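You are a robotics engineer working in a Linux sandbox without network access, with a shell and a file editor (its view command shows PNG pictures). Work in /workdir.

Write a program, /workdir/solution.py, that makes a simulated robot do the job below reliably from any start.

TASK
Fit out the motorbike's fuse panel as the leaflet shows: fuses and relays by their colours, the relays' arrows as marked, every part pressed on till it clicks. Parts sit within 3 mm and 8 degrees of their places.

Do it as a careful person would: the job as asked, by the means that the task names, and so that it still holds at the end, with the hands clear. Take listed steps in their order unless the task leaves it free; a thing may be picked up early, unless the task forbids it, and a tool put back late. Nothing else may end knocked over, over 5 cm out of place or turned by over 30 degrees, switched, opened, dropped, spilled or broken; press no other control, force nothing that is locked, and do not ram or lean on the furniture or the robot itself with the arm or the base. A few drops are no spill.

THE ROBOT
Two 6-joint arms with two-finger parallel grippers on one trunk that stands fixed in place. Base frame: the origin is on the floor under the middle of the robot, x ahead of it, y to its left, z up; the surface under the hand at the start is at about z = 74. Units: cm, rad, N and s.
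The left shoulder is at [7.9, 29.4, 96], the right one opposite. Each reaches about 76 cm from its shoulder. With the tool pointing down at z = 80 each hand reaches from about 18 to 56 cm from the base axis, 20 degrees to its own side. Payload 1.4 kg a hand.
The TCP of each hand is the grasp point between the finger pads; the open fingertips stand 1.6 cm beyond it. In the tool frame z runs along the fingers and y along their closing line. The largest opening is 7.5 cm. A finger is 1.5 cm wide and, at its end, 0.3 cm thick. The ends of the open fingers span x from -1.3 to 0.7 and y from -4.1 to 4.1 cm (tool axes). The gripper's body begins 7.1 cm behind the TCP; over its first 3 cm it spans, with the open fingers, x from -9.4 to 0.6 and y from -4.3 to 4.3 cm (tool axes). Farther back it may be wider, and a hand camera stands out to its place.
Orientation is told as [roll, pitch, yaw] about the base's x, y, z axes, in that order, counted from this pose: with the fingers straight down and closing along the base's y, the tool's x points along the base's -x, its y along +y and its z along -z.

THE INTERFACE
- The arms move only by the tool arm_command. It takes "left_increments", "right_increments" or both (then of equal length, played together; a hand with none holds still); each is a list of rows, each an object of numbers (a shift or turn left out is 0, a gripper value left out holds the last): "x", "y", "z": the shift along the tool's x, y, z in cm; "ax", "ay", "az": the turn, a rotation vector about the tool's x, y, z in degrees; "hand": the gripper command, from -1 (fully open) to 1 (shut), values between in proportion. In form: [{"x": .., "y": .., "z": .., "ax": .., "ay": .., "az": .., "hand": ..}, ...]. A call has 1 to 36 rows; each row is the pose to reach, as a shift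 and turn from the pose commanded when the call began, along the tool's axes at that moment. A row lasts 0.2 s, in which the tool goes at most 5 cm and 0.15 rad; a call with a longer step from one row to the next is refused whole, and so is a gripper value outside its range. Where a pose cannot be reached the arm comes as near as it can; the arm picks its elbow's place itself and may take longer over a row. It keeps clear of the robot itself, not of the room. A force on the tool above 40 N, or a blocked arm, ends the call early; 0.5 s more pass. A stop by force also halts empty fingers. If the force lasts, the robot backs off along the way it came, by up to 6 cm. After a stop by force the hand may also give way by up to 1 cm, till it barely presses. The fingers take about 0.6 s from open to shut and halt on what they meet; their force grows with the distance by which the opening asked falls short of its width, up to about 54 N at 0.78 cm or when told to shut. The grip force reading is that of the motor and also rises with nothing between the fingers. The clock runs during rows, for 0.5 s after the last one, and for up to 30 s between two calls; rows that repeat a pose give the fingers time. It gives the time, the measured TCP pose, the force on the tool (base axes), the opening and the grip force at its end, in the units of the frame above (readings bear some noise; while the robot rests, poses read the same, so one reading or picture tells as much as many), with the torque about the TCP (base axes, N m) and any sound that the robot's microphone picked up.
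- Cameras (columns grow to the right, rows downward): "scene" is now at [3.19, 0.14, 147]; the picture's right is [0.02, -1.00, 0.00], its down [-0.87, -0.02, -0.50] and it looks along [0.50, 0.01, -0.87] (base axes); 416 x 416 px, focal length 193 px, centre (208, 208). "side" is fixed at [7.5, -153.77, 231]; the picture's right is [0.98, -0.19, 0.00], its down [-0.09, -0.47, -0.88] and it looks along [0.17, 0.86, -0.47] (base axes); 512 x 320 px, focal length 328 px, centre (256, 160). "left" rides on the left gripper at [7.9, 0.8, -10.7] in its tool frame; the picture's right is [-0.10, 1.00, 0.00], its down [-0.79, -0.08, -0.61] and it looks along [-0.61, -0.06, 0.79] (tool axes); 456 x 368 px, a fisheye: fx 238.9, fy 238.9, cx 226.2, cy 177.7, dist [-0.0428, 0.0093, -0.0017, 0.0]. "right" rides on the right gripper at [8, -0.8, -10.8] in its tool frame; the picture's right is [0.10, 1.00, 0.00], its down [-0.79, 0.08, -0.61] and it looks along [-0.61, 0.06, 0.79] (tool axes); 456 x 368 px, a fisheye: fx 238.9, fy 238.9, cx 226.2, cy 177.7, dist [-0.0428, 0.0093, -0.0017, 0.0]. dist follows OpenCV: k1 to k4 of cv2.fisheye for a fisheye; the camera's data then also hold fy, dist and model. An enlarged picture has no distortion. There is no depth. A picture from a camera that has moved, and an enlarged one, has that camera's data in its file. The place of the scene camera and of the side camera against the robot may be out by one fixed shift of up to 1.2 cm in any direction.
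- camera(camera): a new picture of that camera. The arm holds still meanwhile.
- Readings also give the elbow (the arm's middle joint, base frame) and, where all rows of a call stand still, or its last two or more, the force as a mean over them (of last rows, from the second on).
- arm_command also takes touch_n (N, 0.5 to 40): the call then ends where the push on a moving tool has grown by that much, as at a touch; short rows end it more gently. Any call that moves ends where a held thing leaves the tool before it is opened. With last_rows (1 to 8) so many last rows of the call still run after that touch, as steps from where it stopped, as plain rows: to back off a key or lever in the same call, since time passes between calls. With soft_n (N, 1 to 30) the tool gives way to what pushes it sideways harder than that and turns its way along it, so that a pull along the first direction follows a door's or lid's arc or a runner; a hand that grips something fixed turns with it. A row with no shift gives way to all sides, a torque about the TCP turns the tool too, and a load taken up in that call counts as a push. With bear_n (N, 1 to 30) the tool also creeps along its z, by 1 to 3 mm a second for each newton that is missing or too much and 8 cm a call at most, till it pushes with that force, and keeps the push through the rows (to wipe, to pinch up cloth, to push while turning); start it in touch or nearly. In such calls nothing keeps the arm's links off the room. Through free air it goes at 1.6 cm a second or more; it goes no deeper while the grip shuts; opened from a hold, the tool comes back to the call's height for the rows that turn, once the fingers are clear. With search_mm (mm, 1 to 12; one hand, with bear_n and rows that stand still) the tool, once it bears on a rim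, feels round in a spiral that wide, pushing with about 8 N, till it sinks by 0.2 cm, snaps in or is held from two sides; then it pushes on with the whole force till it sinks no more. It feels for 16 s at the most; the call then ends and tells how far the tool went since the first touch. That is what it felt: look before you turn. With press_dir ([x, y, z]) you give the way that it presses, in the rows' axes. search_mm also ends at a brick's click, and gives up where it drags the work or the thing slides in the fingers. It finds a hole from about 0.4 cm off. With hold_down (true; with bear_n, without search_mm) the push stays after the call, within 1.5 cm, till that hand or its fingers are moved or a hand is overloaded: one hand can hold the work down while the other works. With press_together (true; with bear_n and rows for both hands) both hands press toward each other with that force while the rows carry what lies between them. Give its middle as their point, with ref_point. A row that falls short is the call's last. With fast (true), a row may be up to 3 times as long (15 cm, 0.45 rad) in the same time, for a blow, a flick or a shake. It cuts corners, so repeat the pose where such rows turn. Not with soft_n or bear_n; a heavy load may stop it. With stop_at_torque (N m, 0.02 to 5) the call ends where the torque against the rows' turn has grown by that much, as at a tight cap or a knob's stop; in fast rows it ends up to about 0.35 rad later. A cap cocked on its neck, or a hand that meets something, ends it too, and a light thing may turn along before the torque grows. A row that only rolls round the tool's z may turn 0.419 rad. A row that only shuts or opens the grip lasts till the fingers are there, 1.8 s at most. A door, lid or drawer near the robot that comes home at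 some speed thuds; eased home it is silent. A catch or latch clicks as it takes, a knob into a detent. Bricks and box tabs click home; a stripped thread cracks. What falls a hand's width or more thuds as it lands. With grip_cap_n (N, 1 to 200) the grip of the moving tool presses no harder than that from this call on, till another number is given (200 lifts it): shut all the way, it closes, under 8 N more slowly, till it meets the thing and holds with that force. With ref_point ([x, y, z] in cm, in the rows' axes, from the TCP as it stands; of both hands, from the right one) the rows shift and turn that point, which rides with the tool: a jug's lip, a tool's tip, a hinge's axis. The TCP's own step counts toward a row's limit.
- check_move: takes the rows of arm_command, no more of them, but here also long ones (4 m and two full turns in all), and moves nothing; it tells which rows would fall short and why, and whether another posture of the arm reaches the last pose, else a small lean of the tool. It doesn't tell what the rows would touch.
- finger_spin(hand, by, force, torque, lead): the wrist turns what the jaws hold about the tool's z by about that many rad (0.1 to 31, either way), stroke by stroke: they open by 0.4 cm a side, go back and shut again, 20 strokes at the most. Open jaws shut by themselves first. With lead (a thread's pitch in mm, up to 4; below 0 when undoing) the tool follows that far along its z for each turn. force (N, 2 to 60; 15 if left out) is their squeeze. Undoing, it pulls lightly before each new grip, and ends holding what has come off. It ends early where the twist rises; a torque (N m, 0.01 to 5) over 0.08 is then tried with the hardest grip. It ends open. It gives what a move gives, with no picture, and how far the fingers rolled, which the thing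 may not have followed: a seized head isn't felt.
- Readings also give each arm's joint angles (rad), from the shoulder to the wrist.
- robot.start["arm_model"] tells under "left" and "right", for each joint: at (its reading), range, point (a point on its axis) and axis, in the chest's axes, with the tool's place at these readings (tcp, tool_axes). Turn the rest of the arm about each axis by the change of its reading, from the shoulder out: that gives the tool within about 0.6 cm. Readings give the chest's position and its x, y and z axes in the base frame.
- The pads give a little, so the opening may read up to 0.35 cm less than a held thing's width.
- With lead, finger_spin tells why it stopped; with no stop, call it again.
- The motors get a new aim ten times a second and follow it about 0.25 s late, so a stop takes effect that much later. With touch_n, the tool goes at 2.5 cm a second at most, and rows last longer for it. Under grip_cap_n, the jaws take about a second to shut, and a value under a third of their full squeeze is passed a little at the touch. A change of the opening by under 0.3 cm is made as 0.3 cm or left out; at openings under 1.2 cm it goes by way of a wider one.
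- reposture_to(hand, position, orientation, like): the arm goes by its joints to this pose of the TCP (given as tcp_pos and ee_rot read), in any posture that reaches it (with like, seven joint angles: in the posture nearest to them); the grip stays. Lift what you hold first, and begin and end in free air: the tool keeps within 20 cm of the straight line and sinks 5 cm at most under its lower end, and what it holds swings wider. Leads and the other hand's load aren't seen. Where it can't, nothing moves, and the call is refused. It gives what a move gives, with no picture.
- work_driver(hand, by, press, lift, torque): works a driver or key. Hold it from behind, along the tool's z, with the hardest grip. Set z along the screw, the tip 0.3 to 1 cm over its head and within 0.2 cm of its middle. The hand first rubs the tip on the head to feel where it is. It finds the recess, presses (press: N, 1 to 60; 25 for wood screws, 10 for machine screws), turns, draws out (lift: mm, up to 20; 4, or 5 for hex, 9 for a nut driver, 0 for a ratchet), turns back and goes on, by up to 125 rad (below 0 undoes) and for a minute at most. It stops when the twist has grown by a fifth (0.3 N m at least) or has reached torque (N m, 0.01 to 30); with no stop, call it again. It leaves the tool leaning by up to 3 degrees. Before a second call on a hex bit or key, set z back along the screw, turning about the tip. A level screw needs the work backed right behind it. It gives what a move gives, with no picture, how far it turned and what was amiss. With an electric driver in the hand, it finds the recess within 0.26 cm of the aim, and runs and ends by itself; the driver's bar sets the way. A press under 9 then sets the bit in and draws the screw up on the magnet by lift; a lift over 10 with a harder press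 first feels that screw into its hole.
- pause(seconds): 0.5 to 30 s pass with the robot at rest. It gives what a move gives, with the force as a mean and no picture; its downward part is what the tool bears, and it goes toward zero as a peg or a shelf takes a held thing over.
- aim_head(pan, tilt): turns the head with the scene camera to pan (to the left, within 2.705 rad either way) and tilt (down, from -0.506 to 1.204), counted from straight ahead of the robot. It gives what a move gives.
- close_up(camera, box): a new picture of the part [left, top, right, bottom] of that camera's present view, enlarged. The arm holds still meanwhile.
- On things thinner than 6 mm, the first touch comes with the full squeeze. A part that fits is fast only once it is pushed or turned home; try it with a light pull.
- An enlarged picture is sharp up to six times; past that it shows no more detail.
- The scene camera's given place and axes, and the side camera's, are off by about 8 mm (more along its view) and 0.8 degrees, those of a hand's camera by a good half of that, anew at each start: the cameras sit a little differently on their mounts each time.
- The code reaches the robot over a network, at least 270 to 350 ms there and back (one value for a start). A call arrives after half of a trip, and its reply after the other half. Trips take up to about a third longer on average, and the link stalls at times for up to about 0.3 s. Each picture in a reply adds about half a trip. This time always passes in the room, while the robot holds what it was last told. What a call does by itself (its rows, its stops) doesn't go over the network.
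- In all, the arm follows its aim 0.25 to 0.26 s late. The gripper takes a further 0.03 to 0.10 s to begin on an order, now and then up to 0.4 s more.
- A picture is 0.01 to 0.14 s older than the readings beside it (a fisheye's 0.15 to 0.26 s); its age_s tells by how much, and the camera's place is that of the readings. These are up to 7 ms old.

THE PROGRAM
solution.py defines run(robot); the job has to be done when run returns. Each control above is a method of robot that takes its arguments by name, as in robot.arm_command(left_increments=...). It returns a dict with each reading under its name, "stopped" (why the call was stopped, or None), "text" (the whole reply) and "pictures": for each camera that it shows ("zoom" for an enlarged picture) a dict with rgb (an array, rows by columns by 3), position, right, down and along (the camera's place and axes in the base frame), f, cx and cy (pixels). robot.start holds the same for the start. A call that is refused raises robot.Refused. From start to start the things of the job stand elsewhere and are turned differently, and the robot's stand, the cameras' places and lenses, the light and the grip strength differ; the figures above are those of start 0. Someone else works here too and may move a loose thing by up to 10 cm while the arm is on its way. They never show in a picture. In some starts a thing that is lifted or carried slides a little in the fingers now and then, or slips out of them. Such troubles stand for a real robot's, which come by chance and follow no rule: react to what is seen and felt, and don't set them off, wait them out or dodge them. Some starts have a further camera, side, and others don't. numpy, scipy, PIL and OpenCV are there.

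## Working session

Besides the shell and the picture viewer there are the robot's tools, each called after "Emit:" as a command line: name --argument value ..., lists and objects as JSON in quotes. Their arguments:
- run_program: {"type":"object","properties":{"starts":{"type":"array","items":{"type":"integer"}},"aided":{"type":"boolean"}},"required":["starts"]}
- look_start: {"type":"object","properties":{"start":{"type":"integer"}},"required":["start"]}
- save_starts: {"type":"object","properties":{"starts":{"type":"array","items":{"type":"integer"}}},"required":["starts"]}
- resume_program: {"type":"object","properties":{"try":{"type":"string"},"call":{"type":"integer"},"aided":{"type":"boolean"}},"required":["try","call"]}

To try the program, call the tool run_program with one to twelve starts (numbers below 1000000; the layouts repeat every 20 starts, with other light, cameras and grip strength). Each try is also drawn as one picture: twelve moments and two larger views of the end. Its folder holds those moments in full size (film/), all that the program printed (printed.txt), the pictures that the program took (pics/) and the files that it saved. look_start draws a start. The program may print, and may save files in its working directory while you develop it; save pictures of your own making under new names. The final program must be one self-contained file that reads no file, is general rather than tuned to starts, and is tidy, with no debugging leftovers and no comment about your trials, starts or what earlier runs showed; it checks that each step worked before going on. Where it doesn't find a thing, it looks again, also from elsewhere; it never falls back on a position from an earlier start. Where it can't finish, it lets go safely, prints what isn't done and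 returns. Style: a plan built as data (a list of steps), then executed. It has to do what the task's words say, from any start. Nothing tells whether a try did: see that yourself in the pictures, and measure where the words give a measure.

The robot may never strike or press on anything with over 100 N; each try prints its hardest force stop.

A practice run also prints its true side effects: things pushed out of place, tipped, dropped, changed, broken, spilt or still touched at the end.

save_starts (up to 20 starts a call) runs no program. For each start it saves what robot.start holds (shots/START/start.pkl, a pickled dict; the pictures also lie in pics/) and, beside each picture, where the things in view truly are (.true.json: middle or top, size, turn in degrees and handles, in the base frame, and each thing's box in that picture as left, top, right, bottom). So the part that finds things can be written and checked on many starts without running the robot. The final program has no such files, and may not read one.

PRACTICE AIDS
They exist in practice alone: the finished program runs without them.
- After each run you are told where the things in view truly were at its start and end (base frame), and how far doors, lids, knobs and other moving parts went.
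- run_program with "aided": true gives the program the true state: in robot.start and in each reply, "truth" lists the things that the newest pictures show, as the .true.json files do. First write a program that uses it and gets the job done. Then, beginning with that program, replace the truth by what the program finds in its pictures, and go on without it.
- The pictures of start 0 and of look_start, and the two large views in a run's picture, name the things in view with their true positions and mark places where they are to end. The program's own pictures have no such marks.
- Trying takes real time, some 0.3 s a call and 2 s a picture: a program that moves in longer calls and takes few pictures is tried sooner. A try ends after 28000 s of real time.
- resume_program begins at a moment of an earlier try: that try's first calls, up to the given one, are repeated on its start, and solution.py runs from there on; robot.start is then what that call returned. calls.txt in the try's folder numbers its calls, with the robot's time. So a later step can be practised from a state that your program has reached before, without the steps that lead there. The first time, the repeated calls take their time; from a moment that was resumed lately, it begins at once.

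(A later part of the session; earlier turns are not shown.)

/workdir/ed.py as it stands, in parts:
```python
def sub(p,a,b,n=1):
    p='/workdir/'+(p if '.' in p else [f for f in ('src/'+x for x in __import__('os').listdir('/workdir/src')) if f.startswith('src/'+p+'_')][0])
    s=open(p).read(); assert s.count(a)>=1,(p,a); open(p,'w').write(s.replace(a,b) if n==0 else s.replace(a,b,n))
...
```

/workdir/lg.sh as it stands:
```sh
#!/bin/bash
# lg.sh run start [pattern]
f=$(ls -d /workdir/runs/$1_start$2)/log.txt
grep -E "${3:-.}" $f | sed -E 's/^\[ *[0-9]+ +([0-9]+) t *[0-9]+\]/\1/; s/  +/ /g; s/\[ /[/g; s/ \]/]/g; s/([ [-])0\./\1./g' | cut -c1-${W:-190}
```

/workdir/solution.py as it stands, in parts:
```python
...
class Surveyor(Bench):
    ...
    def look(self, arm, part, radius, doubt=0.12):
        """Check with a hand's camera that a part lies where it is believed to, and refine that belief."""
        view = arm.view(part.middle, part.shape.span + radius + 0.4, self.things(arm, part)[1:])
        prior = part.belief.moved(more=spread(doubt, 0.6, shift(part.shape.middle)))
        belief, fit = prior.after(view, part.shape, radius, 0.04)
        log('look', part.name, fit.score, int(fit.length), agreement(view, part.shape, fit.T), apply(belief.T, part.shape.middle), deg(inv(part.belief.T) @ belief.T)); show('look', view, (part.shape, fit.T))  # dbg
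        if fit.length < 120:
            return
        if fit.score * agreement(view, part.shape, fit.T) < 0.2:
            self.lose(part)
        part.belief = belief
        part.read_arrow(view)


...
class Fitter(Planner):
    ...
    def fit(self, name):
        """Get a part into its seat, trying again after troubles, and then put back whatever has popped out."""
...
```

```bash
cd /workdir && W=220 ./lg.sh 049 81 | grep -v "press \[" | head -80
```

```text
667 ===== fit the red fuse
670 leaflet 84.94 [19.05 . . . . 2.9] 2.0
673 identify red fuse .89 [-.99 .15 .02]
674 stand fuse stand .71 [-.05 .01 .06 -.04 -.01 .01]
677 identify red fuse .77 [-.99 .15 -.]
677 confirm red fuse [.82 .55 .82 .54] [-19.85 12.97 .66] [-.99 .15 .]
677 chain red fuse inf [] []
677 chain red fuse inf [] []
677 awkward left .63 .38 [3. -105.41 .96 .5 1.26 -1.49] 15.8
677 awkward right 10.83 .1 [3. -106.96 1.02 .56 -18.95 11.16] 24.55
680 look red fuse .8 899 1.0 [-19.98 13.07 .53] [.08 .13 .14 .43 -.2 -.54]
683 look red fuse .45 181 .0 [-20.04 13. .51] [-.07 .02 .04 . .11 -.07]
683 TROUBLE the red fuse is not where it was seen 
688 leaflet 84.93 [19.05 . . . . 2.9] 2.0
688 spot red fuse .44 [-19.64 13.17 .28]
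691 identify red fuse .89 [-.99 .15 .03]
692 stand fuse stand .73 [-.03 .02 .03 -.04 -.01 -.1]
695 identify red fuse .79 [-.99 .14 .01]
695 confirm red fuse [.84 .49 .84 .49] [-19.86 12.98 .56] [-.99 .15 .02]
695 chain red fuse inf [] []
695 chain red fuse inf [] []
695 awkward left 3.99 .3 [3. -104.77 .93 .49 1.17 -.39] 15.92
695 awkward right 11.5 .11 [3. -105.02 .8 .31 -16.16 10.66] 24.09
698 look red fuse .79 876 1.0 [-19.97 13.06 .48] [.06 .08 .12 -.21 .11 .98]
704 look red fuse .38 22 .0 [-20.01 13.09 .46] [.03 .03 .05 .01 -.02 .01]
709 settled [.01 -.03 . -.03 .23 .13] [.2 -.2 7.6]
710 shut left 1.77 1.87 [3.2 -.7 6.3]
712 track red fuse .64 523 [-.01 .06 .09 -1.27 .39 .17]
712 chain red fuse inf [] []
712 chain red fuse inf [] []
712 chain red fuse 5.52 [('left', [.0, 1.0, .1], [1.0, .0, .0], [.0, .3, .2]), ('right', [-.6, .0, -.8], [.0, 1.0, .0], [-1.2, .0, 1.2])] [1.3]
712 resting red fuse [5.19] [.1 .99 . -11.58 -2.88 .36] .06
721 leaflet 84.96 [19.05 . . . . 2.9] 2.0
724 identify red fuse .82 [.1 .99 -.06]
725 identify lid .67 [.03 .01 1.]
725 stand fuse stand .61 [.04 .11 .01 -. .02 .12]
728 identify red fuse .7 [.1 .99 -.02]
728 confirm red fuse [.76 .47 .76 .48] [-11.48 -2.83 .34] [.1 .99 -.03]
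728 chain red fuse 6.16 [('right', [.0, 1.0, .3], [-1.0, .0, .0], [.0, .3, -.3]), ('left', [.3, .0, -1.0], [.0, 1.0, .0], [-.1, .0, .7])] [2.0]
733 look red fuse .71 993 .97 [-11.45 -2.73 .3] [.02 .04 .1 .49 -.05 -.03]
739 look red fuse .7 1161 .92 [-11.5 -2.64 .33] [-.07 -.03 .08 .67 -.18 .13]
746 settled [-.04 -.01 .06 -.03 -.17 .12] [.5 1.6 8.8]
747 shut right 1.77 1.87 [1. -.3 7.4]
749 track red fuse .63 747 [.01 .22 .01 .78 -.03 .05]
749 chain red fuse 4.05 [('right', [.0, 1.0, .3], [-1.0, .0, .0], [-.0, .1, -.3]), ('left', [-.1, .0, -1.0], [.0, -1.0, .0], [.2, -.0, .8])] [2.7]
751 track red fuse .71 766 [-. .01 .01 .05 -.28 .08]
754 tips .6 350 [.11 -.02 -.19 .45 .03 .79]
755 track red fuse .81 593 [. .05 .04 -.93 .53 -.6]
757 tips .56 336 [-.04 -.03 -.08 -.08 -.17 .36]
758 track red fuse .78 738 [.01 .09 .03 .1 .11 -.5]
760 tips .49 206 [-.03 -. .01 .13 .01 -.12]
761 track red fuse .79 775 [-. .01 .04 .3 .15 -.09]
764 settled [-.02 . -.05 .01 -.23 .17] [-1.8 -.2 .4]
765 shut left .41 .5 [-.9 1.9 -.1]
768 track red fuse .72 445 [-. -. .1 -.01 -1.31 -.13]
772 track red fuse .71 435 [-.03 . . .12 1.69 .03]
776 socket left .65 3099 [-.08 -.01 .02] [.36 .07 .31]
776 track red fuse .68 184 [-. . . .11 .27 -.08]
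777 socket right .77 1934 [-.1 .24 -.15] [.15 -.11 .41]
777 track red fuse .85 286 [.12 .01 .1 .14 -.81 -.31]
777 gauge [-.16 .11 2.42] True
783 socket left .6 2767 [-.07 -.08 -.01] [.41 -.1 .08]
783 track red fuse .71 185 [-.03 . .01 .17 .65 -.09]
784 socket right .74 1695 [-.11 .28 -.18] [.31 -.03 .51]
784 track red fuse .83 270 [.06 .01 .01 .05 -.08 -.36]
784 gauge [.09 .03 1.03] True
789 checkpoint hover red fuse
794 TEXT arm_command heard: snap
796 eased [.03 .11 .02 .04 -.43 -.12] [-.4 -.2 .3] snap
800 socket left .65 2890 [-. .04 .02] [.54 -.05 .26]
800 check red fuse .73 276 [-.02 -. . -.24 .51 .39] True
800 SEATED red fuse
800 checkpoint red fuse
801 END
```

```bash
cd /workdir && cat runs/04[57]_start*/log.txt | grep "\] look " | python3 -c "
import sys,re,numpy as np
R=[]
for l in sys.stdin:
    m=re.search(r'look ([a-z ]+) ([\d.]+) (\d+) ([\d.]+)',l); R.append((m[1],float(m[2]),int(m[3]),float(m[4])))
L=np.array([r[2] for r in R]); print(len(L),np.percentile(L,[0,1,2,5,10,50,90]))
for r in sorted(R,key=lambda r:r[2])[:14]: print(r)
print([r for r in R if r[1]*r[3]<0.25])
"
```

```text
485 [ 545.    679.44  735.76  847.    867.8  1245.   1921.4 ]
('green fuse', 0.72, 545, 0.95)
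('green fuse', 0.64, 605, 0.87)
('flasher can', 0.65, 625, 0.93)
('flasher can', 0.76, 654, 0.92)
('green fuse', 0.67, 666, 0.84)
('green fuse', 0.57, 682, 0.88)
('blue fuse', 0.7, 700, 0.98)
('blue fuse', 0.84, 709, 0.92)
('ignition unit', 0.66, 711, 1.0)
('green fuse', 0.75, 731, 0.93)
('blue fuse', 0.82, 738, 0.94)
('green fuse', 0.65, 782, 0.92)
('green fuse', 0.73, 789, 0.97)
('green fuse', 0.67, 792, 0.96)
[('flasher can', 0.22, 1419, 0.72), ('red fuse', 0.02, 1004, 0.29), ('red fuse', 0.02, 1012, 0.29), ('red fuse', 0.02, 1008, 0.29), ('red fuse', 0.02, 1021, 0.29)]
```

```bash
cd /workdir && python3 - <<'E'
from ed import *
sub('h',"if fit.length < 120:","if fit.length < 300:")
sub('h','''"""Check with a hand's camera that a part lies where it is believed to, and refine that belief."""''','''"""Check with a hand's camera that a part lies where it is believed to, unless hidden, and refine that."""''')
E
python3 build.py && python3 build.py final && awk 'length>120{print FILENAME": "FNR": "length}' solution.py; grep -n "log(\|show(\|checkpoint\|VERBOSE\|dbg\|deg(\|open(\|print(" solution.py; python3 -m pyflakes solution.py 2>&1 | head; python3 -c "import solution"; cat src/a_geom.py src/f_parts.py; sed -n 1,60p src/d_models.py
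```

```text
2265 lines
2150 lines
943:            widths[i], costs[i] = face[1], face[4] + 0.4 * off - np.log(firm + 1e-6) + 1.5 * shortfall(bite, 0.2, 0.55)
2145:        print(f'Stopped because {trouble}. Not done: {", ".join(step[0] for step in steps)}.')
2149:        print(f'The hands are not clear because {trouble}.')
python3.13: No module named pyflakes
"""Fit out a motorbike's fuse panel with two arms.

Every part is found by fitting its shape to the edges in camera pictures. One hand picks it up as it lies, the
hands pass it on until one holds it from above, and that hand presses it home. Lengths are in cm. The world frame
is the panel's: its middle on the table, x away from the robot, z up. A part's frame is at the middle of its
underside as fitted.
"""
import collections
import contextlib
import copy
import itertools

import cv2
import numpy as np
from numpy.linalg import inv, norm
from scipy.optimize import least_squares
from scipy.spatial.transform import Rotation

EX, EY, EZ = np.eye(3)


class Trouble(Exception):
    """A step did not turn out as planned."""


# Besides troubles as such, the errors that come from a picture or a search with nothing usable in it.
TROUBLES = Trouble, ValueError, IndexError, cv2.error


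# ---------------------------------------------------------------- poses

def unit(v):
    v = np.asarray(v, float)
    return v / (norm(v, axis=-1, keepdims=True) + 1e-12)


def rot(v):
    v = np.array(v, float)
    return Rotation.from_rotvec(v.reshape(-1, 3)).as_matrix().reshape(v.shape[:-1] + (3, 3))


def pose(R=np.eye(3), p=(0, 0, 0)):
    T = np.zeros(np.broadcast_shapes(np.shape(R)[:-2], np.shape(p)[:-1]) + (4, 4))
    T[..., :3, :3], T[..., :3, 3], T[..., 3, 3] = R, p, 1
    return T


def shift(p):
    return pose(p=p)


def turn(axis, degrees):
    return pose(rot(np.radians(degrees)[..., None] * np.asarray(axis)))


def twist(x):
    return pose(rot(x[..., 3:]), x[..., :3])


def untwist(T):
    angles = Rotation.from_matrix(T[..., :3, :3].reshape(-1, 3, 3)).as_rotvec()
    return np.concatenate([T[..., :3, 3], angles.reshape(T.shape[:-2] + (3,))], -1)


def apply(T, X):
    X = np.asarray(X)
    if X.ndim == 1:
        return T[..., :3, :3] @ X + T[..., :3, 3]
    return X @ np.swapaxes(T[..., :3, :3], -1, -2) + T[..., None, :3, 3]


def degrees_between(A, B):
    return np.degrees(norm(untwist(inv(A) @ B)[..., 3:], axis=-1))


def adjoint(T):
    R = T[:3, :3]
    return np.block([[R, np.cross(T[:3, 3], R.T).T], [np.zeros((3, 3)), R]])


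def spread(cm, degrees, frame=np.eye(4)):
    """Covariance of a pose from standard deviations along the axes of a frame that is given in the pose's own."""
    A = adjoint(frame) * np.r_[np.broadcast_to(cm, 3), np.radians(np.broadcast_to(degrees, 3))]
    return A @ A.T


def smooth(x, lo, hi):
    t = np.clip((x - lo) / (hi - lo), 0, 1)
    return t * t * (3 - 2 * t)


def shortfall(value, least, enough):
    """A cost that is endless under the least value and nothing from enough on."""
    return np.where(value < least, np.inf, np.clip((enough - value) / (enough - least), 0, 1) ** 2)


# ---------------------------------------------------------------- the parts and the ways to hold them

def sides(yaw, width, breadth, height, foot=0.0):
    """A pair of a part's side faces: their middle frame, their width apart and size, points on them, and a cost."""
    points = np.array(list(itertools.product(np.linspace(-0.5, 0.5, 13), [0], np.linspace(-0.5, 0.5, 13))))
    size = breadth, height, breadth if breadth > 0.45 else width
    return shift((foot + height / 2) * EZ) @ turn(EZ, yaw), width, size, points * (breadth, 0, height), 0.0


def ends(shape, breadth, height, cost=1.0):
    """A part's top and the tips of its blades, or the end of its plug, as a pair of faces."""
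    tips = shape.points[shape.points[:, 2] < shape.low[2] + 0.01]
    points = tips[:, [0, 2, 1]] * (1, 0, 1) if len(tips) > 4 else sides(0, 0, breadth, height)[3]
    frame, width = shift(shape.middle[2] * EZ) @ turn(EX, 90), shape.high[2] - shape.low[2]
    return frame, width, (breadth, height, breadth), points, cost


# An arm, its tool's pose in a part's frame, its opening, and the way to grasp unless the hold is already taken.
Hold = collections.namedtuple('Hold', 'arm grasp width way')


class Grasps:
    """Poses of the tool in a part's frame, each with its opening and a cost that grows as the hold gets weaker.

    A way to grasp is a row of six: the number of a pair of faces, the lean about the closing line, how deep and how
    far aside the fingers take hold as shares of the faces, and the two angles by which they are askew.
    """

    def __init__(self, *faces):
        self.faces = [(frame @ turn(EZ, flip), *rest) for frame, *rest in faces for flip in (0, 180)]
        ways = np.array(list(itertools.product(range(len(self.faces)), range(-180, 180, 15), (0.35, 0.5, 0.7, 0.92),
                                               np.linspace(-0.48, 0.48, 7), [0], [0])))
        self.firmest = [self.hold(face, ways[ways[:, 0] == k])[1].max() for k, face in enumerate(self.faces)]
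        self.ways = ways[np.isfinite(self.at(ways)[2])]
        self.poses, self.widths, self.costs = self.at(self.ways)

    @staticmethod
    def hold(face, ways):
        """The poses for some ways on one pair of faces, and three measures of each.

        They are how widely the pads bear, how far from the middle, and how far they reach over the faces' edges.
        """
        frame, width, (breadth, height, reach), points, _ = face
        _, lean, depth, aside, roll, yaw = ways.T
        c, s = np.abs(np.cos(np.radians(lean))), np.abs(np.sin(np.radians(lean)))
        tip = np.c_[aside * (c * breadth + s * height) - FINGER[0, 1:3].mean(), 0 * c,
                    (depth - 0.5) * (c * height + s * reach) - TIP]
        G, inside = aimed(lean=lean) @ turn(EX, roll) @ turn(EZ, yaw) @ shift(tip), np.inf
        for side in (-0.5, 0.5):
            x, _, z = np.moveaxis(apply(inv(G), points + side * width * EY), -1, 0)
            a, b, _, _ = finger_section(z)
            inside = np.minimum(inside, np.min([x - a, b - x, TIP - z, z - TIP + 2.6], 0))
        share = (inside > 0) / np.maximum((inside > 0).sum(1, keepdims=True), 1)
        centre = share @ points
        return frame @ G, (share * norm(points - centre[:, None], axis=2)).sum(1), np.abs(centre[:, 0]), inside.max(1)

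    def at(self, ways):
        poses, widths, costs = np.zeros((len(ways), 4, 4)), np.zeros(len(ways)), np.zeros(len(ways))
        for k in np.unique(ways[:, 0]).astype(int):
            i, face = ways[:, 0] == k, self.faces[k]
            poses[i], firm, off, bite = self.hold(face, ways[i])
            firm /= self.firmest[k]
            widths[i], costs[i] = face[1], face[4] + 0.4 * off - np.log(firm + 1e-6) + 1.5 * shortfall(bite, 0.2, 0.55)
            costs[np.flatnonzero(i)[firm < 0.4]] = np.inf
        return poses, widths, costs + (ways[:, 4:] ** 2).sum(1) / 150

    def by(self, arm, k):
        return Hold(arm, self.poses[k], self.widths[k], self.ways[k])

    def best(self, cost, count):
        """The indices of the cheapest grasps, with few alike among them."""
        kinds = self.ways[:, :2] @ (360, 1)
        order = np.lexsort((cost, kinds))
        rank = np.arange(len(order)) - np.searchsorted(kinds[order], kinds[order])
        order = order[np.argsort(cost[order] + 0.15 * rank)][:count]
        return order[np.isfinite(cost[order])]


class Part:
    """A part with its seat on the panel, and what is believed about its pose.

    The belief is told in the world while the part lies or sits, and in the tool's frame while a hand holds it.
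    The entry is how far the part goes down from first meeting its socket.
    """

    def __init__(self, name, shape, paint, seat, entry, twins, rests, grasps):
        self.name, self.shape, self.paint, self.seat, self.entry = name, shape, paint, shift(seat), entry
        self.twins, self.grasps = turn(EZ, np.arange(twins) * 360 / twins), grasps
        self.rests = np.array([pose(Rotation.align_vectors([-EZ], [down])[0].as_matrix()) for down in rests])
        self.corners = np.unique(shape.points.round(3), axis=0)
        self.belief, self.hand, self.width, self.missed_at, self.attempts = None, None, 0.0, [], []
        self.entered = self.clicked = self.seated = False
        self.handlings = self.layings = self.presses = 0
        self.round, self.clear = name == 'flasher can', name == 'lid'
        self.arrow = np.zeros(4) if twins == 1 else None

    @property
    def pose(self):
        return self.hand.pose @ self.belief.T if self.hand else self.belief.T

    @property
    def middle(self):
        return apply(self.pose, self.shape.middle)

    @property
    def gripped(self):
        return self.hand.width > 0.5 * self.width

    @property
    def hold(self):
        return Hold(self.hand, inv(self.belief.T), self.hand.width, None)

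    @property
    def thin(self):
        return self.shape.span < 2

    @property
    def bottom(self):
        return apply(self.pose, self.corners)[:, 2].min()

    @property
    def table(self):
        """The height at which the table seems to be, judged by the part if it lies on it."""
        return self.bottom * (self.bottom < 0.5)

    @property
    def flips(self):
        """The turns that may be mistaken for none: a fuse on its head shows almost the outline of an upright one."""
        return [np.eye(4), shift(self.shape.high[2] * EZ) @ turn(EX, 180)] if self.thin else [np.eye(4)]

    def opening(self, G):
        """How wide the fingers must be to pass over the part at a grasp."""
        return 2 * np.abs(apply(inv(G), self.corners)[..., 1]).max(-1)

    def before(self, G, gap):
        """The step back from a grasp that leaves a gap between the fingertips and the part."""
        overlap = np.minimum(TIP - apply(inv(G), self.corners)[..., 2].min(-1), 3.2)
        return shift(-(overlap + gap)[..., None] * EZ)

    def lying(self, X, yaws, rests=None):
        """Poses of the part around a point, resting in each of its ways."""
        turns = turn(EZ, np.asarray(yaws))[:, None] @ (self.rests if rests is None else rests)
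        return (shift(X) @ turns @ shift(-self.shape.middle)).reshape(-1, 4, 4)

    def read_arrow(self, view):
        """Add what a view shows of a relay's arrow, and turn the belief the way that it most likely points."""
        if self.arrow is None:
            return
        face = level(np.array(list(itertools.product(np.linspace(-1.15, 1.15, 24), repeat=2))), self.shape.high[2])
        X = apply(self.belief.T, face)
        sight = view.camera[:3, 3] - X
        u = view.project(X)
        seen = ~view.hidden(u, norm(sight, axis=1) - 0.2) & ((u > 0) & (u < view.size)).all(1)
        facing = unit(sight[0]) @ self.belief.T[:3, 2]
        if facing < 0.15 or seen.mean() < 0.4:
            return
        rgb = view.sample(u)[seen, 0]
        mark = rgb[:, 0] * (1 if self.paint == 'blue' else -1)
        turns = turn(EZ, np.arange(4) * 90)
        x, y, _ = np.moveaxis(apply(inv(turns), face[seen]), -1, 0)
        inside = (x < ARROW[1, 0]) & (np.abs(y) < ARROW[2, 1] * (x - ARROW[0, 0]) / (ARROW[1, 0] - ARROW[0, 0]))
        inside = inside - inside.mean(1, keepdims=True)
        match = unit(inside) @ (mark - mark.mean()) / np.hypot(norm(mark - mark.mean()), 3 * len(mark) ** 0.5)
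        self.arrow += match * smooth(match.max(), 0.4, 0.7) * seen.mean()
        best = self.arrow.argmax()
        log('arrow', facing, seen.mean(), match, self.arrow)  # dbg
        self.belief, self.arrow = self.belief.moved(right=turns[best]), np.roll(self.arrow, -best)

    @property
    def arrow_known(self):
        return self.arrow is None or self.arrow[0] - self.arrow[1:].max() > 0.12


def make_parts():
    can, unit_shape = flasher_shape(), ignition_shape()
    relay = Grasps(sides(0, 2.8, 2.8, 3.0), sides(90, 2.8, 2.8, 3.0), ends(relay_shape('blue'), 2.6, 2.6))
    fuse = Grasps(sides(0, 0.5, 1.85, 1.25), sides(90, 1.87, 0.5, 1.25), ends(fuse_shape('blue'), 1.2, 0.6, 1.5))
    parts = [Part(f'{colour} relay', relay_shape(colour), colour, (3.6, y, TOP), 1.25, 1,
                  [EX, EY, -EX, -EY, -EZ, EZ], relay) for colour, y in RELAY_Y.items()]
    parts += [Part(f'{colour} fuse', fuse_shape(colour), colour, (BLOCK_AT[0], y, TOP + BLOCK_HEIGHT), 0.65, 2,
                   [EY, EX, -EZ, EZ], fuse) for colour, y in FUSE_Y.items()]
    parts += [Part('flasher can', can, 'metal', FLASHER_AT, 1.36, 2, [*level(circle(1, 8)[:4], 0), -EZ, EZ],
                   Grasps(*(sides(yaw, 3.0, 0.4, 3.3) for yaw in range(0, 180, 30)), ends(can, 2.2, 2.2))),
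              Part('ignition unit', unit_shape, 'red', IGNITION_AT + 1.25 * EZ, 1.22, 2, [EX, EY, -EZ, EZ],
                   Grasps(sides(0, 5.6, 2.4, 3.6), sides(90, 2.42, 5.6, 3.6), ends(unit_shape, 1.2, 2.6))),
              Part('lid', lid_shape(), 'metal', BLOCK_AT, BLOCK_HEIGHT, 2, [-EZ], Grasps(sides(90, 3.45, 6, 1.9, 0.5)))]
    return {part.name: part for part in parts}


# ---------------------------------------------------------------- the panel, the parts and the gripper

PLATE, TOP = 0.82, 3.64
RELAY_Y = {'white': 7.03, 'blue': 0.41}
FUSE_Y = {'yellow': 0.64, 'green': 3.04, 'red': 5.44, 'blue': 7.84}
FLASHER_AT, IGNITION_AT, BLOCK_AT = (3.61, -6.39, TOP), (-3.6, -6.41, TOP), (-3.605, 4.235, TOP)
BLOCK_HEIGHT = 0.806


def panel_shape():
    solids = [prism(SQUARE * (7.77, 11.7), 0, PLATE, 'dark', weight=0.5),
              prism(SQUARE * (6.45, 9.97), PLATE, TOP, 'dark', weight=0.3),
              prism(SQUARE * (1.385, 5.106), 0, BLOCK_HEIGHT, 'grey', BLOCK_AT),
              box((9.0, -8.8, 0.8), (2.2, 3.2, 1.6), 'white', weight=0),
              box((8.9, -4.7, 0.8), (1.3, 5.0, 1.6), 'dark', weight=0),
              box((7.7, -2.2, 1.1), (2.5, 1.5, 2.2), 'dark', weight=0)]
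    solids += [prism(circle(0.55, 6), PLATE, PLATE + 0.4, 'dark', (x, y, 0), weight=0) for x, y in SQUARE * (6.9, 10.8)]
    for colour, y in RELAY_Y.items():
        solids += collar(SQUARE * 1.753, SQUARE * 1.466, 1.25, colour, (3.6, y, TOP))
        solids.append(prism([(0.63, 0), (1.55, -0.58), (1.55, 0.58)], 0, 0.01, 'white', (0, y, TOP)))
    solids += collar(circle(1.84, 20), circle(1.64, 20), 1.36, 'grey', FLASHER_AT)
    solids += collar(SQUARE * (0.944, 1.642), SQUARE * (0.694, 1.369), 1.25, 'red', IGNITION_AT)
    for colour, y in FUSE_Y.items():
        solids.append(box((-1.366, y, TOP), (0.72, 1.62, 0.02), colour))
        solids.append(box((BLOCK_AT[0], y, TOP + BLOCK_HEIGHT), (1.74, 0.38, 0.01), 'black'))
    return Shape(solids)


def blade(at, axes, width, length, paint):
    w = width / 2
    outline = [(-w, 0), (-w, 0.13 - length), (0.13 - w, -length), (w - 0.13, -length), (w, 0.13 - length), (w, 0)]
    return prism(outline, -0.04, 0.04, paint, at, axes, weight=0.7)


def relay_shape(colour):
    blades = [((0.85, 0, 0), 'yzx'), ((-0.815, 0, 0), 'xzy'), ((0, 0.85, 0), 'xzy'), ((0, -0.85, 0), 'xzy')]
    return Shape([box((0, 0, 1.65), (2.8, 2.8, 2.7), colour, radius=0.08),
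                  box((0, 0, 0.15), (2.86, 2.86, 0.3), 'black'),
                  prism(ARROW, 3.0, 3.01, 'white' if colour == 'blue' else 'black')]
                 + [blade(at, axes, 0.635, 1.12, 'brass') for at, axes in blades])


def fuse_shape(colour):
    return Shape([box((0, 0, 0.54), (1.85, 0.515, 1.08), colour, radius=0.02),
                  box((0, 0, 1.155), (1.93, 0.6, 0.15), colour, radius=0.01)]
                 + [blade((x, 0, 0), 'xzy', 0.52, 0.65, 'metal') for x in (-0.467, 0.467)])


def flasher_shape():
    rings = [level(circle(r), z) for r, z in ((1.4, 0), (1.5, 0.1), (1.5, 3.3), (1.2, 3.6))]
    return Shape([loft(rings[i], rings[i + 1], 'metal') for i in (1, 0, 2)]
                 + [box((0, 0, 3.6), (0.2, 2.0, 0.02), 'black', weight=2)]
                 + [blade((0, y, 0), 'xzy', 0.63, 1.1, 'brass') for y in (-0.5, 0.5)])


def ignition_shape():
    return Shape([box((0, 0, 1.8), (2.42, 5.6, 3.6), 'red', radius=0.15),
                  box((0, 0, -0.61), (1.22, 2.64, 1.22), 'white', radius=0.08)]
                 + [box((x, 0, 1.86), (0.02, 4.44, 1.83), 'white') for x in (-1.21, 1.21)])
```

```bash
cd /workdir && cat sumrun.py; ls runs/049_start81 | grep -v "^d[0-9]"; cat runs/049_start81/printed.txt | head; cp -r src src_050
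```

```text
"""sumrun.py RUN : one line per start with troubles"""
import re,sys,glob
for f in sorted(glob.glob('/workdir/runs/%s_start*/log.txt'%sys.argv[1]),key=lambda f:int(re.search(r'start(\d+)',f)[1])):
    L=open(f).read().split('\n'); out=[]; n=0
    for l in L:
        m=re.match(r'\[ *\d+ +(\d+) t *\d+\] +(TROUBLE|FAILED|CRASH|resting|awkward left|TEXT|STOPPED) ?(.*)',l)
        n+='SEATED' in l
        if m and m[2]=='TEXT':
            if 'pop' in l or 'thud' in l or 'reach' in l or 'meet' in l: out.append(m[1]+':'+' '.join(re.findall('pop|thud|out of reach|meet',l)[:1]))
        elif m and m[2] in('resting','awkward left'): out.append(m[1]+':'+m[2][:4])
        elif m and m[2]=='STOPPED': out.append(m[1]+':STOP'+''.join(re.findall(r'\d+ N|held thing|blocked',l)))
        elif m: out.append(m[1]+':'+('' if m[2]=='TROUBLE' else m[2]+' ')+m[3].replace('the ','').replace('is not where it was seen','moved').replace(' hand','')[:44])
    print(re.search(r'start(\d+)',f)[1],'seated',n,'END' if 'END' in L[-2] else '',' | '.join(out))
calls.txt
ck_789_hover_red_fuse.pkl
ck_800_red_fuse.pkl
film
film.png
log.txt
pics
printed.txt
solution.py
```

Emit:
run_program --starts '[80,83,86,87,89,91,93,94,101,95,96,97]'

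```text
start 80: the program ran to its end; ended at 1688 s after 897 calls; force stops 0; side effects: none; picture: runs/050_start80/film.png
truly, at the start (base frame, cm): yellow blade fuse middle [31.0, 10.9, 74.3], turned 90.0 degrees; red blade fuse middle [30.7, 29.9, 74.3], turned -55.0 degrees; blue blade fuse middle [39.7, -4.4, 74.3], turned -1.0 degrees; green blade fuse middle [28.9, 3.0, 74.3], turned -67.0 degrees; white relay middle [46.9, 26.0, 75.4], turned -44.0 degrees; blue relay middle [41.2, 25.5, 75.4], turned 138.0 degrees; flasher can middle [61.2, 11.9, 75.5], turned -102.0 degrees; red ignition unit middle [31.6, -8.6, 75.2], turned -152.0 degrees; clear fuse lid middle [34.6, -19.5, 75.2], turned 49.0 degrees; orange blade fuse middle [36.5, 12.0, 76.3], turned -90.0 degrees; fuse stand middle [36.5, 12.0, 75.0], turned -90.0 degrees; relay stand middle [48.9, 19.6, 75.2], turned -108.0 degrees; float chamber lid middle [58.7, 36.2, 77.2], turned -90.0 degrees; brass float middle [65.2, 31.5, 77.8], turned -90.0 degrees; flasher stand middle [51.0, -17.5, 75.2], turned -90.0 degrees; black carburettor top middle [64.0, 41.5, 77.2], turned -90.0 degrees
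truly, at the end (base frame, cm): yellow blade fuse middle [47.4, 1.1, 78.7], turned -90.0 degrees; red blade fuse middle [47.4, 5.9, 78.7], turned -90.0 degrees; blue blade fuse middle [47.4, 8.3, 78.7], turned -90.0 degrees; green blade fuse middle [47.4, 3.5, 78.7], turned 90.0 degrees; white relay middle [54.6, 7.5, 78.6], turned -90.0 degrees; blue relay middle [54.6, 0.9, 78.6], turned -90.0 degrees; flasher can middle [54.6, -5.9, 78.9], turned 90.0 degrees; red ignition unit middle [47.4, -5.9, 80.1], turned 90.0 degrees; clear fuse lid middle [47.4, 4.7, 78.8], turned 90.0 degrees

start 83: the program ran to its end; ended at 1624 s after 904 calls; force stops 0; side effects: none; picture: runs/050_start83/film.png
truly, at the start (base frame, cm): yellow blade fuse middle [37.3, 39.3, 74.3], turned 106.0 degrees; red blade fuse middle [28.7, 38.5, 74.3], turned -104.0 degrees; blue blade fuse middle [26.5, 27.6, 74.3], turned 59.0 degrees; green blade fuse middle [36.6, 14.2, 74.3], turned 159.0 degrees; white relay middle [56.4, 27.1, 75.4], turned 43.0 degrees; blue relay middle [42.9, 35.9, 75.4], turned 164.0 degrees; flasher can middle [23.6, 5.4, 75.5], turned 75.0 degrees; red ignition unit middle [32.4, 4.7, 75.2], turned -111.0 degrees; clear fuse lid middle [31.3, -7.4, 75.2], turned 55.0 degrees; orange blade fuse middle [31.5, 22.0, 76.3], turned -90.0 degrees; fuse stand middle [31.5, 22.0, 75.0], turned -90.0 degrees; relay stand middle [42.7, 31.0, 75.2], turned -101.0 degrees; flasher stand middle [46.0, -7.5, 75.2], turned -90.0 degrees; float chamber lid middle [53.7, 46.2, 77.2], turned -90.0 degrees; brass float middle [60.2, 41.5, 77.8], turned -90.0 degrees; black carburettor top middle [59.0, 51.5, 77.2], turned -90.0 degrees
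truly, at the end (base frame, cm): yellow blade fuse middle [42.4, 11.1, 78.7], turned 90.0 degrees; red blade fuse middle [42.4, 15.9, 78.7], turned 90.0 degrees; blue blade fuse middle [42.4, 18.3, 78.7], turned 90.0 degrees; green blade fuse middle [42.4, 13.5, 78.7], turned -90.0 degrees; white relay middle [49.6, 17.5, 78.6], turned -89.0 degrees; blue relay middle [49.6, 10.9, 78.6], turned -90.0 degrees; flasher can middle [49.6, 4.1, 78.9], turned -90.0 degrees; red ignition unit middle [42.4, 4.1, 80.1], turned 90.0 degrees; clear fuse lid middle [42.4, 14.7, 78.8], turned 90.0 degrees; float chamber lid middle [53.7, 46.2, 77.2], turned -90.0 degrees; relay stand middle [42.7, 31.0, 75.2], turned -101.0 degrees; black carburettor top middle [59.0, 51.5, 77.2], turned -90.0 degrees; orange blade fuse middle [31.5, 22.0, 76.3], turned -90.0 degrees; fuse stand middle [31.5, 22.0, 75.0], turned -90.0 degrees

start 86: the program ran to its end; ended at 1740 s after 916 calls; force stops 1, the hardest at 40 N; side effects: none; picture: runs/050_start86/film.png
truly, at the start (base frame, cm): yellow blade fuse middle [35.9, 16.5, 74.3], turned -73.0 degrees; red blade fuse middle [35.4, 5.6, 74.3], turned 104.0 degrees; blue blade fuse middle [46.0, 6.8, 74.3], turned -35.0 degrees; white relay middle [56.2, 18.6, 75.4], turned -177.0 degrees; blue relay middle [52.7, 8.7, 75.8], turned 93.0 degrees; flasher can middle [42.4, -3.9, 75.5], turned 123.0 degrees; red ignition unit middle [65.9, -20.9, 75.2], turned 14.0 degrees; clear fuse lid middle [41.6, -23.2, 75.2], turned -32.0 degrees; fuse stand middle [41.5, 7.0, 75.0], turned -90.0 degrees; relay stand middle [56.4, 14.1, 75.2], turned -89.0 degrees; flasher stand middle [56.2, -24.7, 75.2], turned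 -87.0 degrees
truly, at the end (base frame, cm): yellow blade fuse middle [52.4, -3.9, 78.7], turned 90.0 degrees; red blade fuse middle [52.4, 0.9, 78.7], turned 90.0 degrees; blue blade fuse middle [52.4, 3.3, 78.7], turned 90.0 degrees; green blade fuse middle [52.4, -1.5, 78.7], turned -90.0 degrees; white relay middle [59.6, 2.5, 78.6], turned -90.0 degrees; blue relay middle [59.6, -4.1, 78.6], turned -89.0 degrees; flasher can middle [59.6, -10.9, 78.9], turned 90.0 degrees; red ignition unit middle [52.4, -10.9, 80.1], turned -90.0 degrees; clear fuse lid middle [52.4, -0.3, 78.8], turned 90.0 degrees

start 87: the program ran to its end; ended at 1955 s after 995 calls; force stops 1, the hardest at 41 N; side effects: none; picture: runs/050_start87/film.png
truly, at the start (base frame, cm): yellow blade fuse middle [32.2, 32.2, 74.3], turned -69.0 degrees; red blade fuse middle [25.9, 25.6, 74.3], turned -148.0 degrees; blue blade fuse middle [26.4, 21.0, 74.3], turned 15.0 degrees; green blade fuse middle [27.7, 3.5, 74.3], turned 45.0 degrees; white relay middle [53.3, 24.7, 75.4], turned 61.0 degrees; blue relay middle [42.2, 32.3, 75.4], turned 5.0 degrees; flasher can middle [29.5, -14.4, 75.5], turned 109.0 degrees; red ignition unit middle [39.7, -8.1, 76.5], turned -179.0 degrees; clear fuse lid middle [30.0, -5.3, 75.2], turned -37.0 degrees; orange blade fuse middle [31.5, 17.0, 76.3], turned -90.0 degrees; flasher stand middle [46.0, -12.6, 75.2], turned -89.0 degrees; fuse stand middle [31.5, 17.0, 75.0], turned -90.0 degrees; relay stand middle [44.3, 22.4, 75.2], turned -92.0 degrees; float chamber lid middle [53.7, 41.2, 77.2], turned -90.0 degrees; brass float middle [60.2, 36.5, 77.8], turned -90.0 degrees; black carburettor top middle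 [59.0, 46.5, 77.2], turned -90.0 degrees
truly, at the end (base frame, cm): yellow blade fuse middle [42.4, 6.1, 78.7], turned 90.0 degrees; red blade fuse middle [42.4, 10.9, 78.7], turned -90.0 degrees; blue blade fuse middle [42.4, 13.3, 78.7], turned -90.0 degrees; green blade fuse middle [42.4, 8.5, 78.8], turned -90.0 degrees; white relay middle [49.6, 12.5, 78.6], turned -90.0 degrees; blue relay middle [49.6, 5.9, 78.6], turned -91.0 degrees; flasher can middle [49.6, -0.9, 78.9], turned -90.0 degrees; red ignition unit middle [42.4, -0.9, 80.1], turned 90.0 degrees; clear fuse lid middle [42.4, 9.7, 78.8], turned -90.0 degrees; float chamber lid middle [53.7, 41.2, 77.2], turned -90.0 degrees; black carburettor top middle [59.0, 46.5, 77.2], turned -90.0 degrees

start 89: the program ran to its end; ended at 1617 s after 899 calls; force stops 1, the hardest at 40 N; side effects: none; picture: runs/050_start89/film.png
truly, at the start (base frame, cm): yellow blade fuse middle [40.2, 37.9, 74.3], turned -70.0 degrees; red blade fuse middle [41.2, 27.9, 74.3], turned 86.0 degrees; blue blade fuse middle [32.0, 23.9, 74.3], turned 10.0 degrees; green blade fuse middle [40.5, 18.6, 74.3], turned 18.0 degrees; white relay middle [57.3, 32.0, 75.4], turned 30.0 degrees; blue relay middle [50.0, 37.1, 75.4], turned 122.0 degrees; flasher can middle [30.3, -4.9, 75.5], turned -77.0 degrees; red ignition unit middle [44.1, -2.3, 76.7], turned -170.0 degrees; clear fuse lid middle [36.6, 8.2, 75.2], turned -161.0 degrees; orange blade fuse middle [36.5, 22.0, 76.3], turned -90.0 degrees; fuse stand middle [36.5, 22.0, 75.0], turned -90.0 degrees; flasher stand middle [51.0, -7.6, 75.2], turned -89.0 degrees; relay stand middle [51.9, 26.9, 75.2], turned -91.0 degrees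; float chamber lid middle [58.7, 46.2, 77.2], turned -90.0 degrees
truly, at the end (base frame, cm): yellow blade fuse middle [47.4, 11.1, 78.8], turned -90.0 degrees; red blade fuse middle [47.4, 15.9, 78.7], turned 90.0 degrees; blue blade fuse middle [47.4, 18.3, 78.8], turned 90.0 degrees; green blade fuse middle [47.4, 13.5, 78.7], turned 90.0 degrees; white relay middle [54.6, 17.5, 78.6], turned -90.0 degrees; blue relay middle [54.6, 10.9, 78.6], turned -90.0 degrees; flasher can middle [54.6, 4.1, 78.9], turned -90.0 degrees; red ignition unit middle [47.4, 4.1, 80.1], turned -90.0 degrees; clear fuse lid middle [47.4, 14.7, 78.8], turned 90.0 degrees; float chamber lid middle [58.7, 46.2, 77.2], turned -90.0 degrees; orange blade fuse middle [36.5, 22.0, 76.3], turned -90.0 degrees

start 91: the program ran to its end; ended at 1872 s after 945 calls; force stops 0; side effects: none; picture: runs/050_start91/film.png
truly, at the start (base frame, cm): yellow blade fuse middle [41.1, 28.3, 74.3], turned -26.0 degrees; red blade fuse middle [42.4, 16.3, 74.7], turned 180.0 degrees; blue blade fuse middle [41.6, -4.6, 74.3], turned -160.0 degrees; green blade fuse middle [40.2, 2.8, 74.3], turned -49.0 degrees; white relay middle [61.4, 29.4, 75.4], turned -18.0 degrees; blue relay middle [46.5, 31.2, 75.4], turned 150.0 degrees; flasher can middle [64.5, 2.7, 75.5], turned 5.0 degrees; red ignition unit middle [40.9, -14.0, 75.2], turned -72.0 degrees; clear fuse lid middle [32.6, -3.5, 75.2], turned 92.0 degrees; flasher stand middle [51.1, -12.2, 75.2], turned -98.0 degrees; orange blade fuse middle [36.5, 17.0, 76.3], turned -90.0 degrees; fuse stand middle [36.5, 17.0, 75.0], turned -90.0 degrees; float chamber lid middle [58.7, 41.2, 77.2], turned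 -90.0 degrees; relay stand middle [51.0, 23.5, 75.2], turned -90.0 degrees
truly, at the end (base frame, cm): yellow blade fuse middle [47.4, 6.1, 78.7], turned -90.0 degrees; red blade fuse middle [47.4, 10.9, 78.7], turned -90.0 degrees; blue blade fuse middle [47.3, 13.3, 78.8], turned 90.0 degrees; green blade fuse middle [47.4, 8.5, 78.7], turned -90.0 degrees; white relay middle [54.6, 12.5, 78.6], turned -90.0 degrees; blue relay middle [54.6, 5.9, 78.6], turned -90.0 degrees; flasher can middle [54.6, -0.9, 78.9], turned -89.0 degrees; red ignition unit middle [47.4, -0.9, 80.1], turned 90.0 degrees; clear fuse lid middle [47.4, 9.7, 78.8], turned 90.0 degrees; float chamber lid middle [58.7, 41.2, 77.2], turned -90.0 degrees

start 93: the program ran to its end; ended at 1723 s after 933 calls; force stops 1, the hardest at 43 N; side effects: none; picture: runs/050_start93/film.png
truly, at the start (base frame, cm): yellow blade fuse middle [39.6, 42.5, 74.3], turned 172.0 degrees; red blade fuse middle [39.0, 37.2, 74.3], turned 48.0 degrees; blue blade fuse middle [41.7, 21.4, 74.3], turned 144.0 degrees; green blade fuse middle [38.3, 10.3, 74.3], turned -171.0 degrees; white relay middle [48.8, 38.0, 75.4], turned 165.0 degrees; blue relay middle [48.3, 30.0, 77.4], turned 86.0 degrees; flasher can middle [57.3, -5.1, 75.5], turned -56.0 degrees; red ignition unit middle [46.1, -2.8, 76.4], turned -147.0 degrees; clear fuse lid middle [35.8, -4.3, 75.2], turned -78.0 degrees; flasher stand middle [48.7, -9.5, 75.2], turned -94.0 degrees; orange blade fuse middle [36.5, 22.0, 76.3], turned -90.0 degrees; fuse stand middle [36.5, 22.0, 75.0], turned -90.0 degrees
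truly, at the end (base frame, cm): yellow blade fuse middle [47.4, 11.1, 78.7], turned 90.0 degrees; red blade fuse middle [47.4, 15.9, 78.7], turned 90.0 degrees; blue blade fuse middle [47.5, 18.3, 78.7], turned -90.0 degrees; green blade fuse middle [47.4, 13.5, 78.7], turned 90.0 degrees; white relay middle [54.6, 17.5, 78.6], turned -90.0 degrees; blue relay middle [54.6, 10.9, 78.6], turned -90.0 degrees; flasher can middle [54.6, 4.1, 78.9], turned -90.0 degrees; red ignition unit middle [47.4, 4.1, 80.1], turned -90.0 degrees; clear fuse lid middle [47.4, 14.7, 78.8], turned -90.0 degrees; float chamber lid middle [58.7, 46.2, 77.2], turned -90.0 degrees; orange blade fuse middle [36.5, 22.0, 76.3], turned -90.0 degrees

start 94: the program ran to its end; ended at 1629 s after 872 calls; force stops 0; side effects: none; picture: runs/050_start94/film.png
truly, at the start (base frame, cm): yellow blade fuse middle [36.4, 29.1, 74.3], turned -118.0 degrees; red blade fuse middle [41.7, 19.6, 74.3], turned -166.0 degrees; blue blade fuse middle [30.9, 20.4, 74.3], turned -155.0 degrees; green blade fuse middle [30.9, -0.3, 74.3], turned 123.0 degrees; white relay middle [62.0, 27.2, 75.4], turned 159.0 degrees; blue relay middle [46.5, 31.4, 75.4], turned 21.0 degrees; flasher can middle [32.6, 5.0, 75.5], turned -7.0 degrees; red ignition unit middle [47.4, -8.6, 76.7], turned 102.0 degrees; clear fuse lid middle [36.8, -7.5, 75.2], turned -93.0 degrees; orange blade fuse middle [36.5, 17.0, 76.3], turned -90.0 degrees; fuse stand middle [36.5, 17.0, 75.0], turned -90.0 degrees; relay stand middle [49.9, 25.9, 75.2], turned -97.0 degrees; flasher stand middle [54.0, -13.9, 75.2], turned -88.0 degrees; float chamber lid middle [58.7, 41.2, 77.2], turned -90.0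 degrees; brass float middle [65.2, 36.5, 77.8], turned -90.0 degrees; black carburettor top middle [64.0, 46.5, 77.2], turned -90.0 degrees
truly, at the end (base frame, cm): yellow blade fuse middle [47.4, 6.1, 78.7], turned 90.0 degrees; red blade fuse middle [47.4, 10.9, 78.7], turned 90.0 degrees; blue blade fuse middle [47.4, 13.3, 78.7], turned -90.0 degrees; green blade fuse middle [47.4, 8.5, 78.7], turned 90.0 degrees; white relay middle [54.6, 12.5, 78.6], turned -90.0 degrees; blue relay middle [54.6, 5.9, 78.6], turned -90.0 degrees; flasher can middle [54.6, -0.9, 78.9], turned -90.0 degrees; red ignition unit middle [47.4, -0.9, 80.1], turned 89.0 degrees; clear fuse lid middle [47.4, 9.7, 78.8], turned -89.0 degrees; float chamber lid middle [58.7, 41.2, 77.2], turned -90.0 degrees

start 101: the program ran to its end; ended at 1776 s after 889 calls; force stops 0; side effects: none; picture: runs/050_start101/film.png
truly, at the start (base frame, cm): yellow blade fuse middle [27.3, 40.6, 74.3], turned -26.0 degrees; red blade fuse middle [21.4, 28.6, 74.3], turned -8.0 degrees; blue blade fuse middle [32.6, 24.4, 74.6], turned 172.0 degrees; green blade fuse middle [28.3, 7.1, 74.3], turned 90.0 degrees; white relay middle [49.5, 34.0, 75.4], turned -70.0 degrees; blue relay middle [42.0, 38.5, 75.4], turned 25.0 degrees; flasher can middle [51.8, -3.3, 75.5], turned -108.0 degrees; red ignition unit middle [24.4, -4.6, 75.2], turned 99.0 degrees; clear fuse lid middle [22.6, 8.9, 75.2], turned -73.0 degrees; orange blade fuse middle [26.5, 27.0, 76.3], turned -90.0 degrees; fuse stand middle [26.5, 27.0, 75.0], turned -90.0 degrees; flasher stand middle [36.1, -4.3, 75.2], turned -88.0 degrees; relay stand middle [40.9, 33.7, 75.2], turned -88.0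 degrees; float chamber lid middle [48.7, 51.2, 77.2], turned -90.0 degrees; brass float middle [55.2, 46.5, 77.8], turned -90.0 degrees; carburettor parts board middle [55.5, 51.5, 77.0], turned -90.0 degrees
truly, at the end (base frame, cm): yellow blade fuse middle [37.4, 16.1, 78.7], turned -90.0 degrees; red blade fuse middle [37.4, 20.9, 78.8], turned -90.0 degrees; blue blade fuse middle [37.4, 23.3, 78.7], turned -90.0 degrees; green blade fuse middle [37.4, 18.5, 78.7], turned -90.0 degrees; white relay middle [44.6, 22.5, 78.6], turned -90.0 degrees; blue relay middle [44.6, 15.9, 78.6], turned -90.0 degrees; flasher can middle [44.6, 9.1, 78.9], turned 90.0 degrees; red ignition unit middle [37.4, 9.1, 80.1], turned -90.0 degrees; clear fuse lid middle [37.4, 19.7, 78.8], turned -90.0 degrees; float chamber lid middle [48.7, 51.2, 77.2], turned -90.0 degrees; black carburettor top middle [54.0, 56.5, 77.2], turned -90.0 degrees; relay stand middle [40.8, 33.7, 75.2], turned -88.0 degrees; orange blade fuse middle [26.5, 27.0, 76.3], turned -90.0 degrees; fuse stand middle [26.5, 27.0, 75.0], turned -90.0 degrees; brass float middle [55.2, 46.5, 77.8], turned -90.0 degrees; carburettor parts board middle [55.5, 51.5, 77.0], turned -90.0 degrees

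start 95: the program ran to its end; ended at 1703 s after 878 calls; force stops 0; side effects: none; picture: runs/050_start95/film.png
truly, at the start (base frame, cm): yellow blade fuse middle [38.2, 26.8, 74.3], turned -166.0 degrees; red blade fuse middle [41.9, 13.9, 74.3], turned -173.0 degrees; blue blade fuse middle [24.8, 14.5, 74.3], turned -77.0 degrees; green blade fuse middle [23.9, 0.0, 74.3], turned -107.0 degrees; white relay middle [59.6, 11.6, 76.0], turned -14.0 degrees; blue relay middle [50.7, 23.3, 75.4], turned -25.0 degrees; flasher can middle [49.2, -14.2, 75.5], turned 79.0 degrees; red ignition unit middle [34.2, -8.4, 75.2], turned 128.0 degrees; clear fuse lid middle [26.3, -8.8, 75.2], turned -79.0 degrees; orange blade fuse middle [31.5, 12.0, 76.3], turned -90.0 degrees; fuse stand middle [31.5, 12.0, 75.0], turned -90.0 degrees; flasher stand middle [41.9, -17.1, 75.2], turned -105.0 degrees; relay stand middle [52.3, 17.6, 75.2], turned -110.0 degrees; float chamber lid middle [53.7, 36.2, 77.2], turned -90.0 degrees; brass float middle [60.2, 31.5, 77.8], turned -90.0 degrees; carburettor parts board middle [60.5, 36.5, 77.0], turned -90.0 degrees
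truly, at the end (base frame, cm): yellow blade fuse middle [42.4, 1.1, 78.7], turned 90.0 degrees; red blade fuse middle [42.4, 5.9, 78.7], turned 90.0 degrees; blue blade fuse middle [42.4, 8.3, 78.7], turned -90.0 degrees; green blade fuse middle [42.4, 3.5, 78.8], turned -90.0 degrees; white relay middle [49.6, 7.5, 78.6], turned -90.0 degrees; blue relay middle [49.6, 0.9, 78.6], turned -90.0 degrees; flasher can middle [49.6, -5.9, 78.9], turned 89.0 degrees; red ignition unit middle [42.4, -5.9, 80.1], turned 90.0 degrees; clear fuse lid middle [42.4, 4.7, 78.8], turned -90.0 degrees; float chamber lid middle [53.7, 36.2, 77.2], turned -90.0 degrees; black carburettor top middle [59.0, 41.5, 77.2], turned -90.0 degrees

start 96: the program ran to its end; ended at 1889 s after 988 calls; force stops 0; side effects: none; picture: runs/050_start96/film.png
truly, at the start (base frame, cm): yellow blade fuse middle [46.5, 19.1, 74.3], turned 75.0 degrees; red blade fuse middle [47.6, 32.1, 74.3], turned -97.0 degrees; green blade fuse middle [36.5, 12.9, 74.3], turned 124.0 degrees; white relay middle [59.5, 28.7, 75.4], turned -12.0 degrees; blue relay middle [53.9, 29.9, 75.4], turned -141.0 degrees; flasher can middle [60.1, -18.2, 76.3], turned -164.0 degrees; red ignition unit middle [43.7, -16.5, 75.2], turned -165.0 degrees; clear fuse lid middle [39.1, 1.5, 75.2], turned -54.0 degrees; orange blade fuse middle [41.5, 17.0, 76.3], turned -90.0 degrees; fuse stand middle [41.5, 17.0, 75.0], turned -90.0 degrees; relay stand middle [56.0, 23.5, 75.2], turned -90.0 degrees; flasher stand middle [56.3, -13.4, 75.2], turned -88.0 degrees; float chamber lid middle [63.7, 41.2, 77.2], turned -90.0 degrees; brass float middle [70.2, 36.5, 77.8], turned -90.0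 degrees
truly, at the end (base frame, cm): yellow blade fuse middle [52.4, 6.1, 78.7], turned 90.0 degrees; red blade fuse middle [52.4, 10.9, 78.8], turned -90.0 degrees; blue blade fuse middle [52.4, 13.3, 78.7], turned 90.0 degrees; green blade fuse middle [52.4, 8.5, 78.7], turned 90.0 degrees; white relay middle [59.6, 12.5, 78.6], turned -90.0 degrees; blue relay middle [59.6, 5.9, 78.6], turned -91.0 degrees; flasher can middle [59.6, -0.9, 78.9], turned 89.0 degrees; red ignition unit middle [52.4, -0.9, 80.1], turned 90.0 degrees; clear fuse lid middle [52.4, 9.7, 78.8], turned 89.0 degrees

start 97: the program ran to its end; ended at 2113 s after 1103 calls; force stops 1, the hardest at 40 N; side effects: none; picture: runs/050_start97/film.png
truly, at the start (base frame, cm): yellow blade fuse middle [40.1, 29.4, 74.3], turned -121.0 degrees; red blade fuse middle [43.0, 35.4, 74.3], turned -97.0 degrees; blue blade fuse middle [41.9, 17.9, 74.3], turned -89.0 degrees; green blade fuse middle [38.5, 6.0, 74.3], turned -112.0 degrees; white relay middle [55.4, 18.6, 75.8], turned 90.0 degrees; blue relay middle [50.2, 32.5, 75.4], turned -24.0 degrees; flasher can middle [39.2, -0.2, 75.5], turned 124.0 degrees; red ignition unit middle [32.3, -1.5, 75.2], turned -91.0 degrees; clear fuse lid middle [36.9, -12.6, 75.2], turned -41.0 degrees; orange blade fuse middle [36.5, 17.0, 76.3], turned -90.0 degrees; fuse stand middle [36.5, 17.0, 75.0], turned -90.0 degrees; relay stand middle [51.0, 23.5, 75.2], turned -90.0 degrees; flasher stand middle [51.0, -12.5, 75.2], turned -90.0 degrees; float chamber lid middle [58.7, 41.2, 77.2], turned -90.0 degrees; brass float middle [65.2, 36.5, 77.8], turned -90.0 degrees; carburettor parts board middle [65.5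, 41.5, 77.0], turned -90.0 degrees
truly, at the end (base frame, cm): yellow blade fuse middle [47.4, 6.1, 78.7], turned -90.0 degrees; red blade fuse middle [47.4, 10.9, 78.7], turned -90.0 degrees; blue blade fuse middle [47.4, 13.3, 78.7], turned -90.0 degrees; green blade fuse middle [47.4, 8.5, 78.7], turned -90.0 degrees; white relay middle [54.6, 12.5, 78.6], turned -90.0 degrees; blue relay middle [54.6, 5.9, 78.6], turned -90.0 degrees; flasher can middle [54.6, -0.9, 78.9], turned 90.0 degrees; red ignition unit middle [47.4, -0.9, 80.1], turned -90.0 degrees; clear fuse lid middle [47.4, 9.7, 78.8], turned -89.0 degrees; float chamber lid middle [58.7, 41.2, 77.2], turned -90.0 degrees
```

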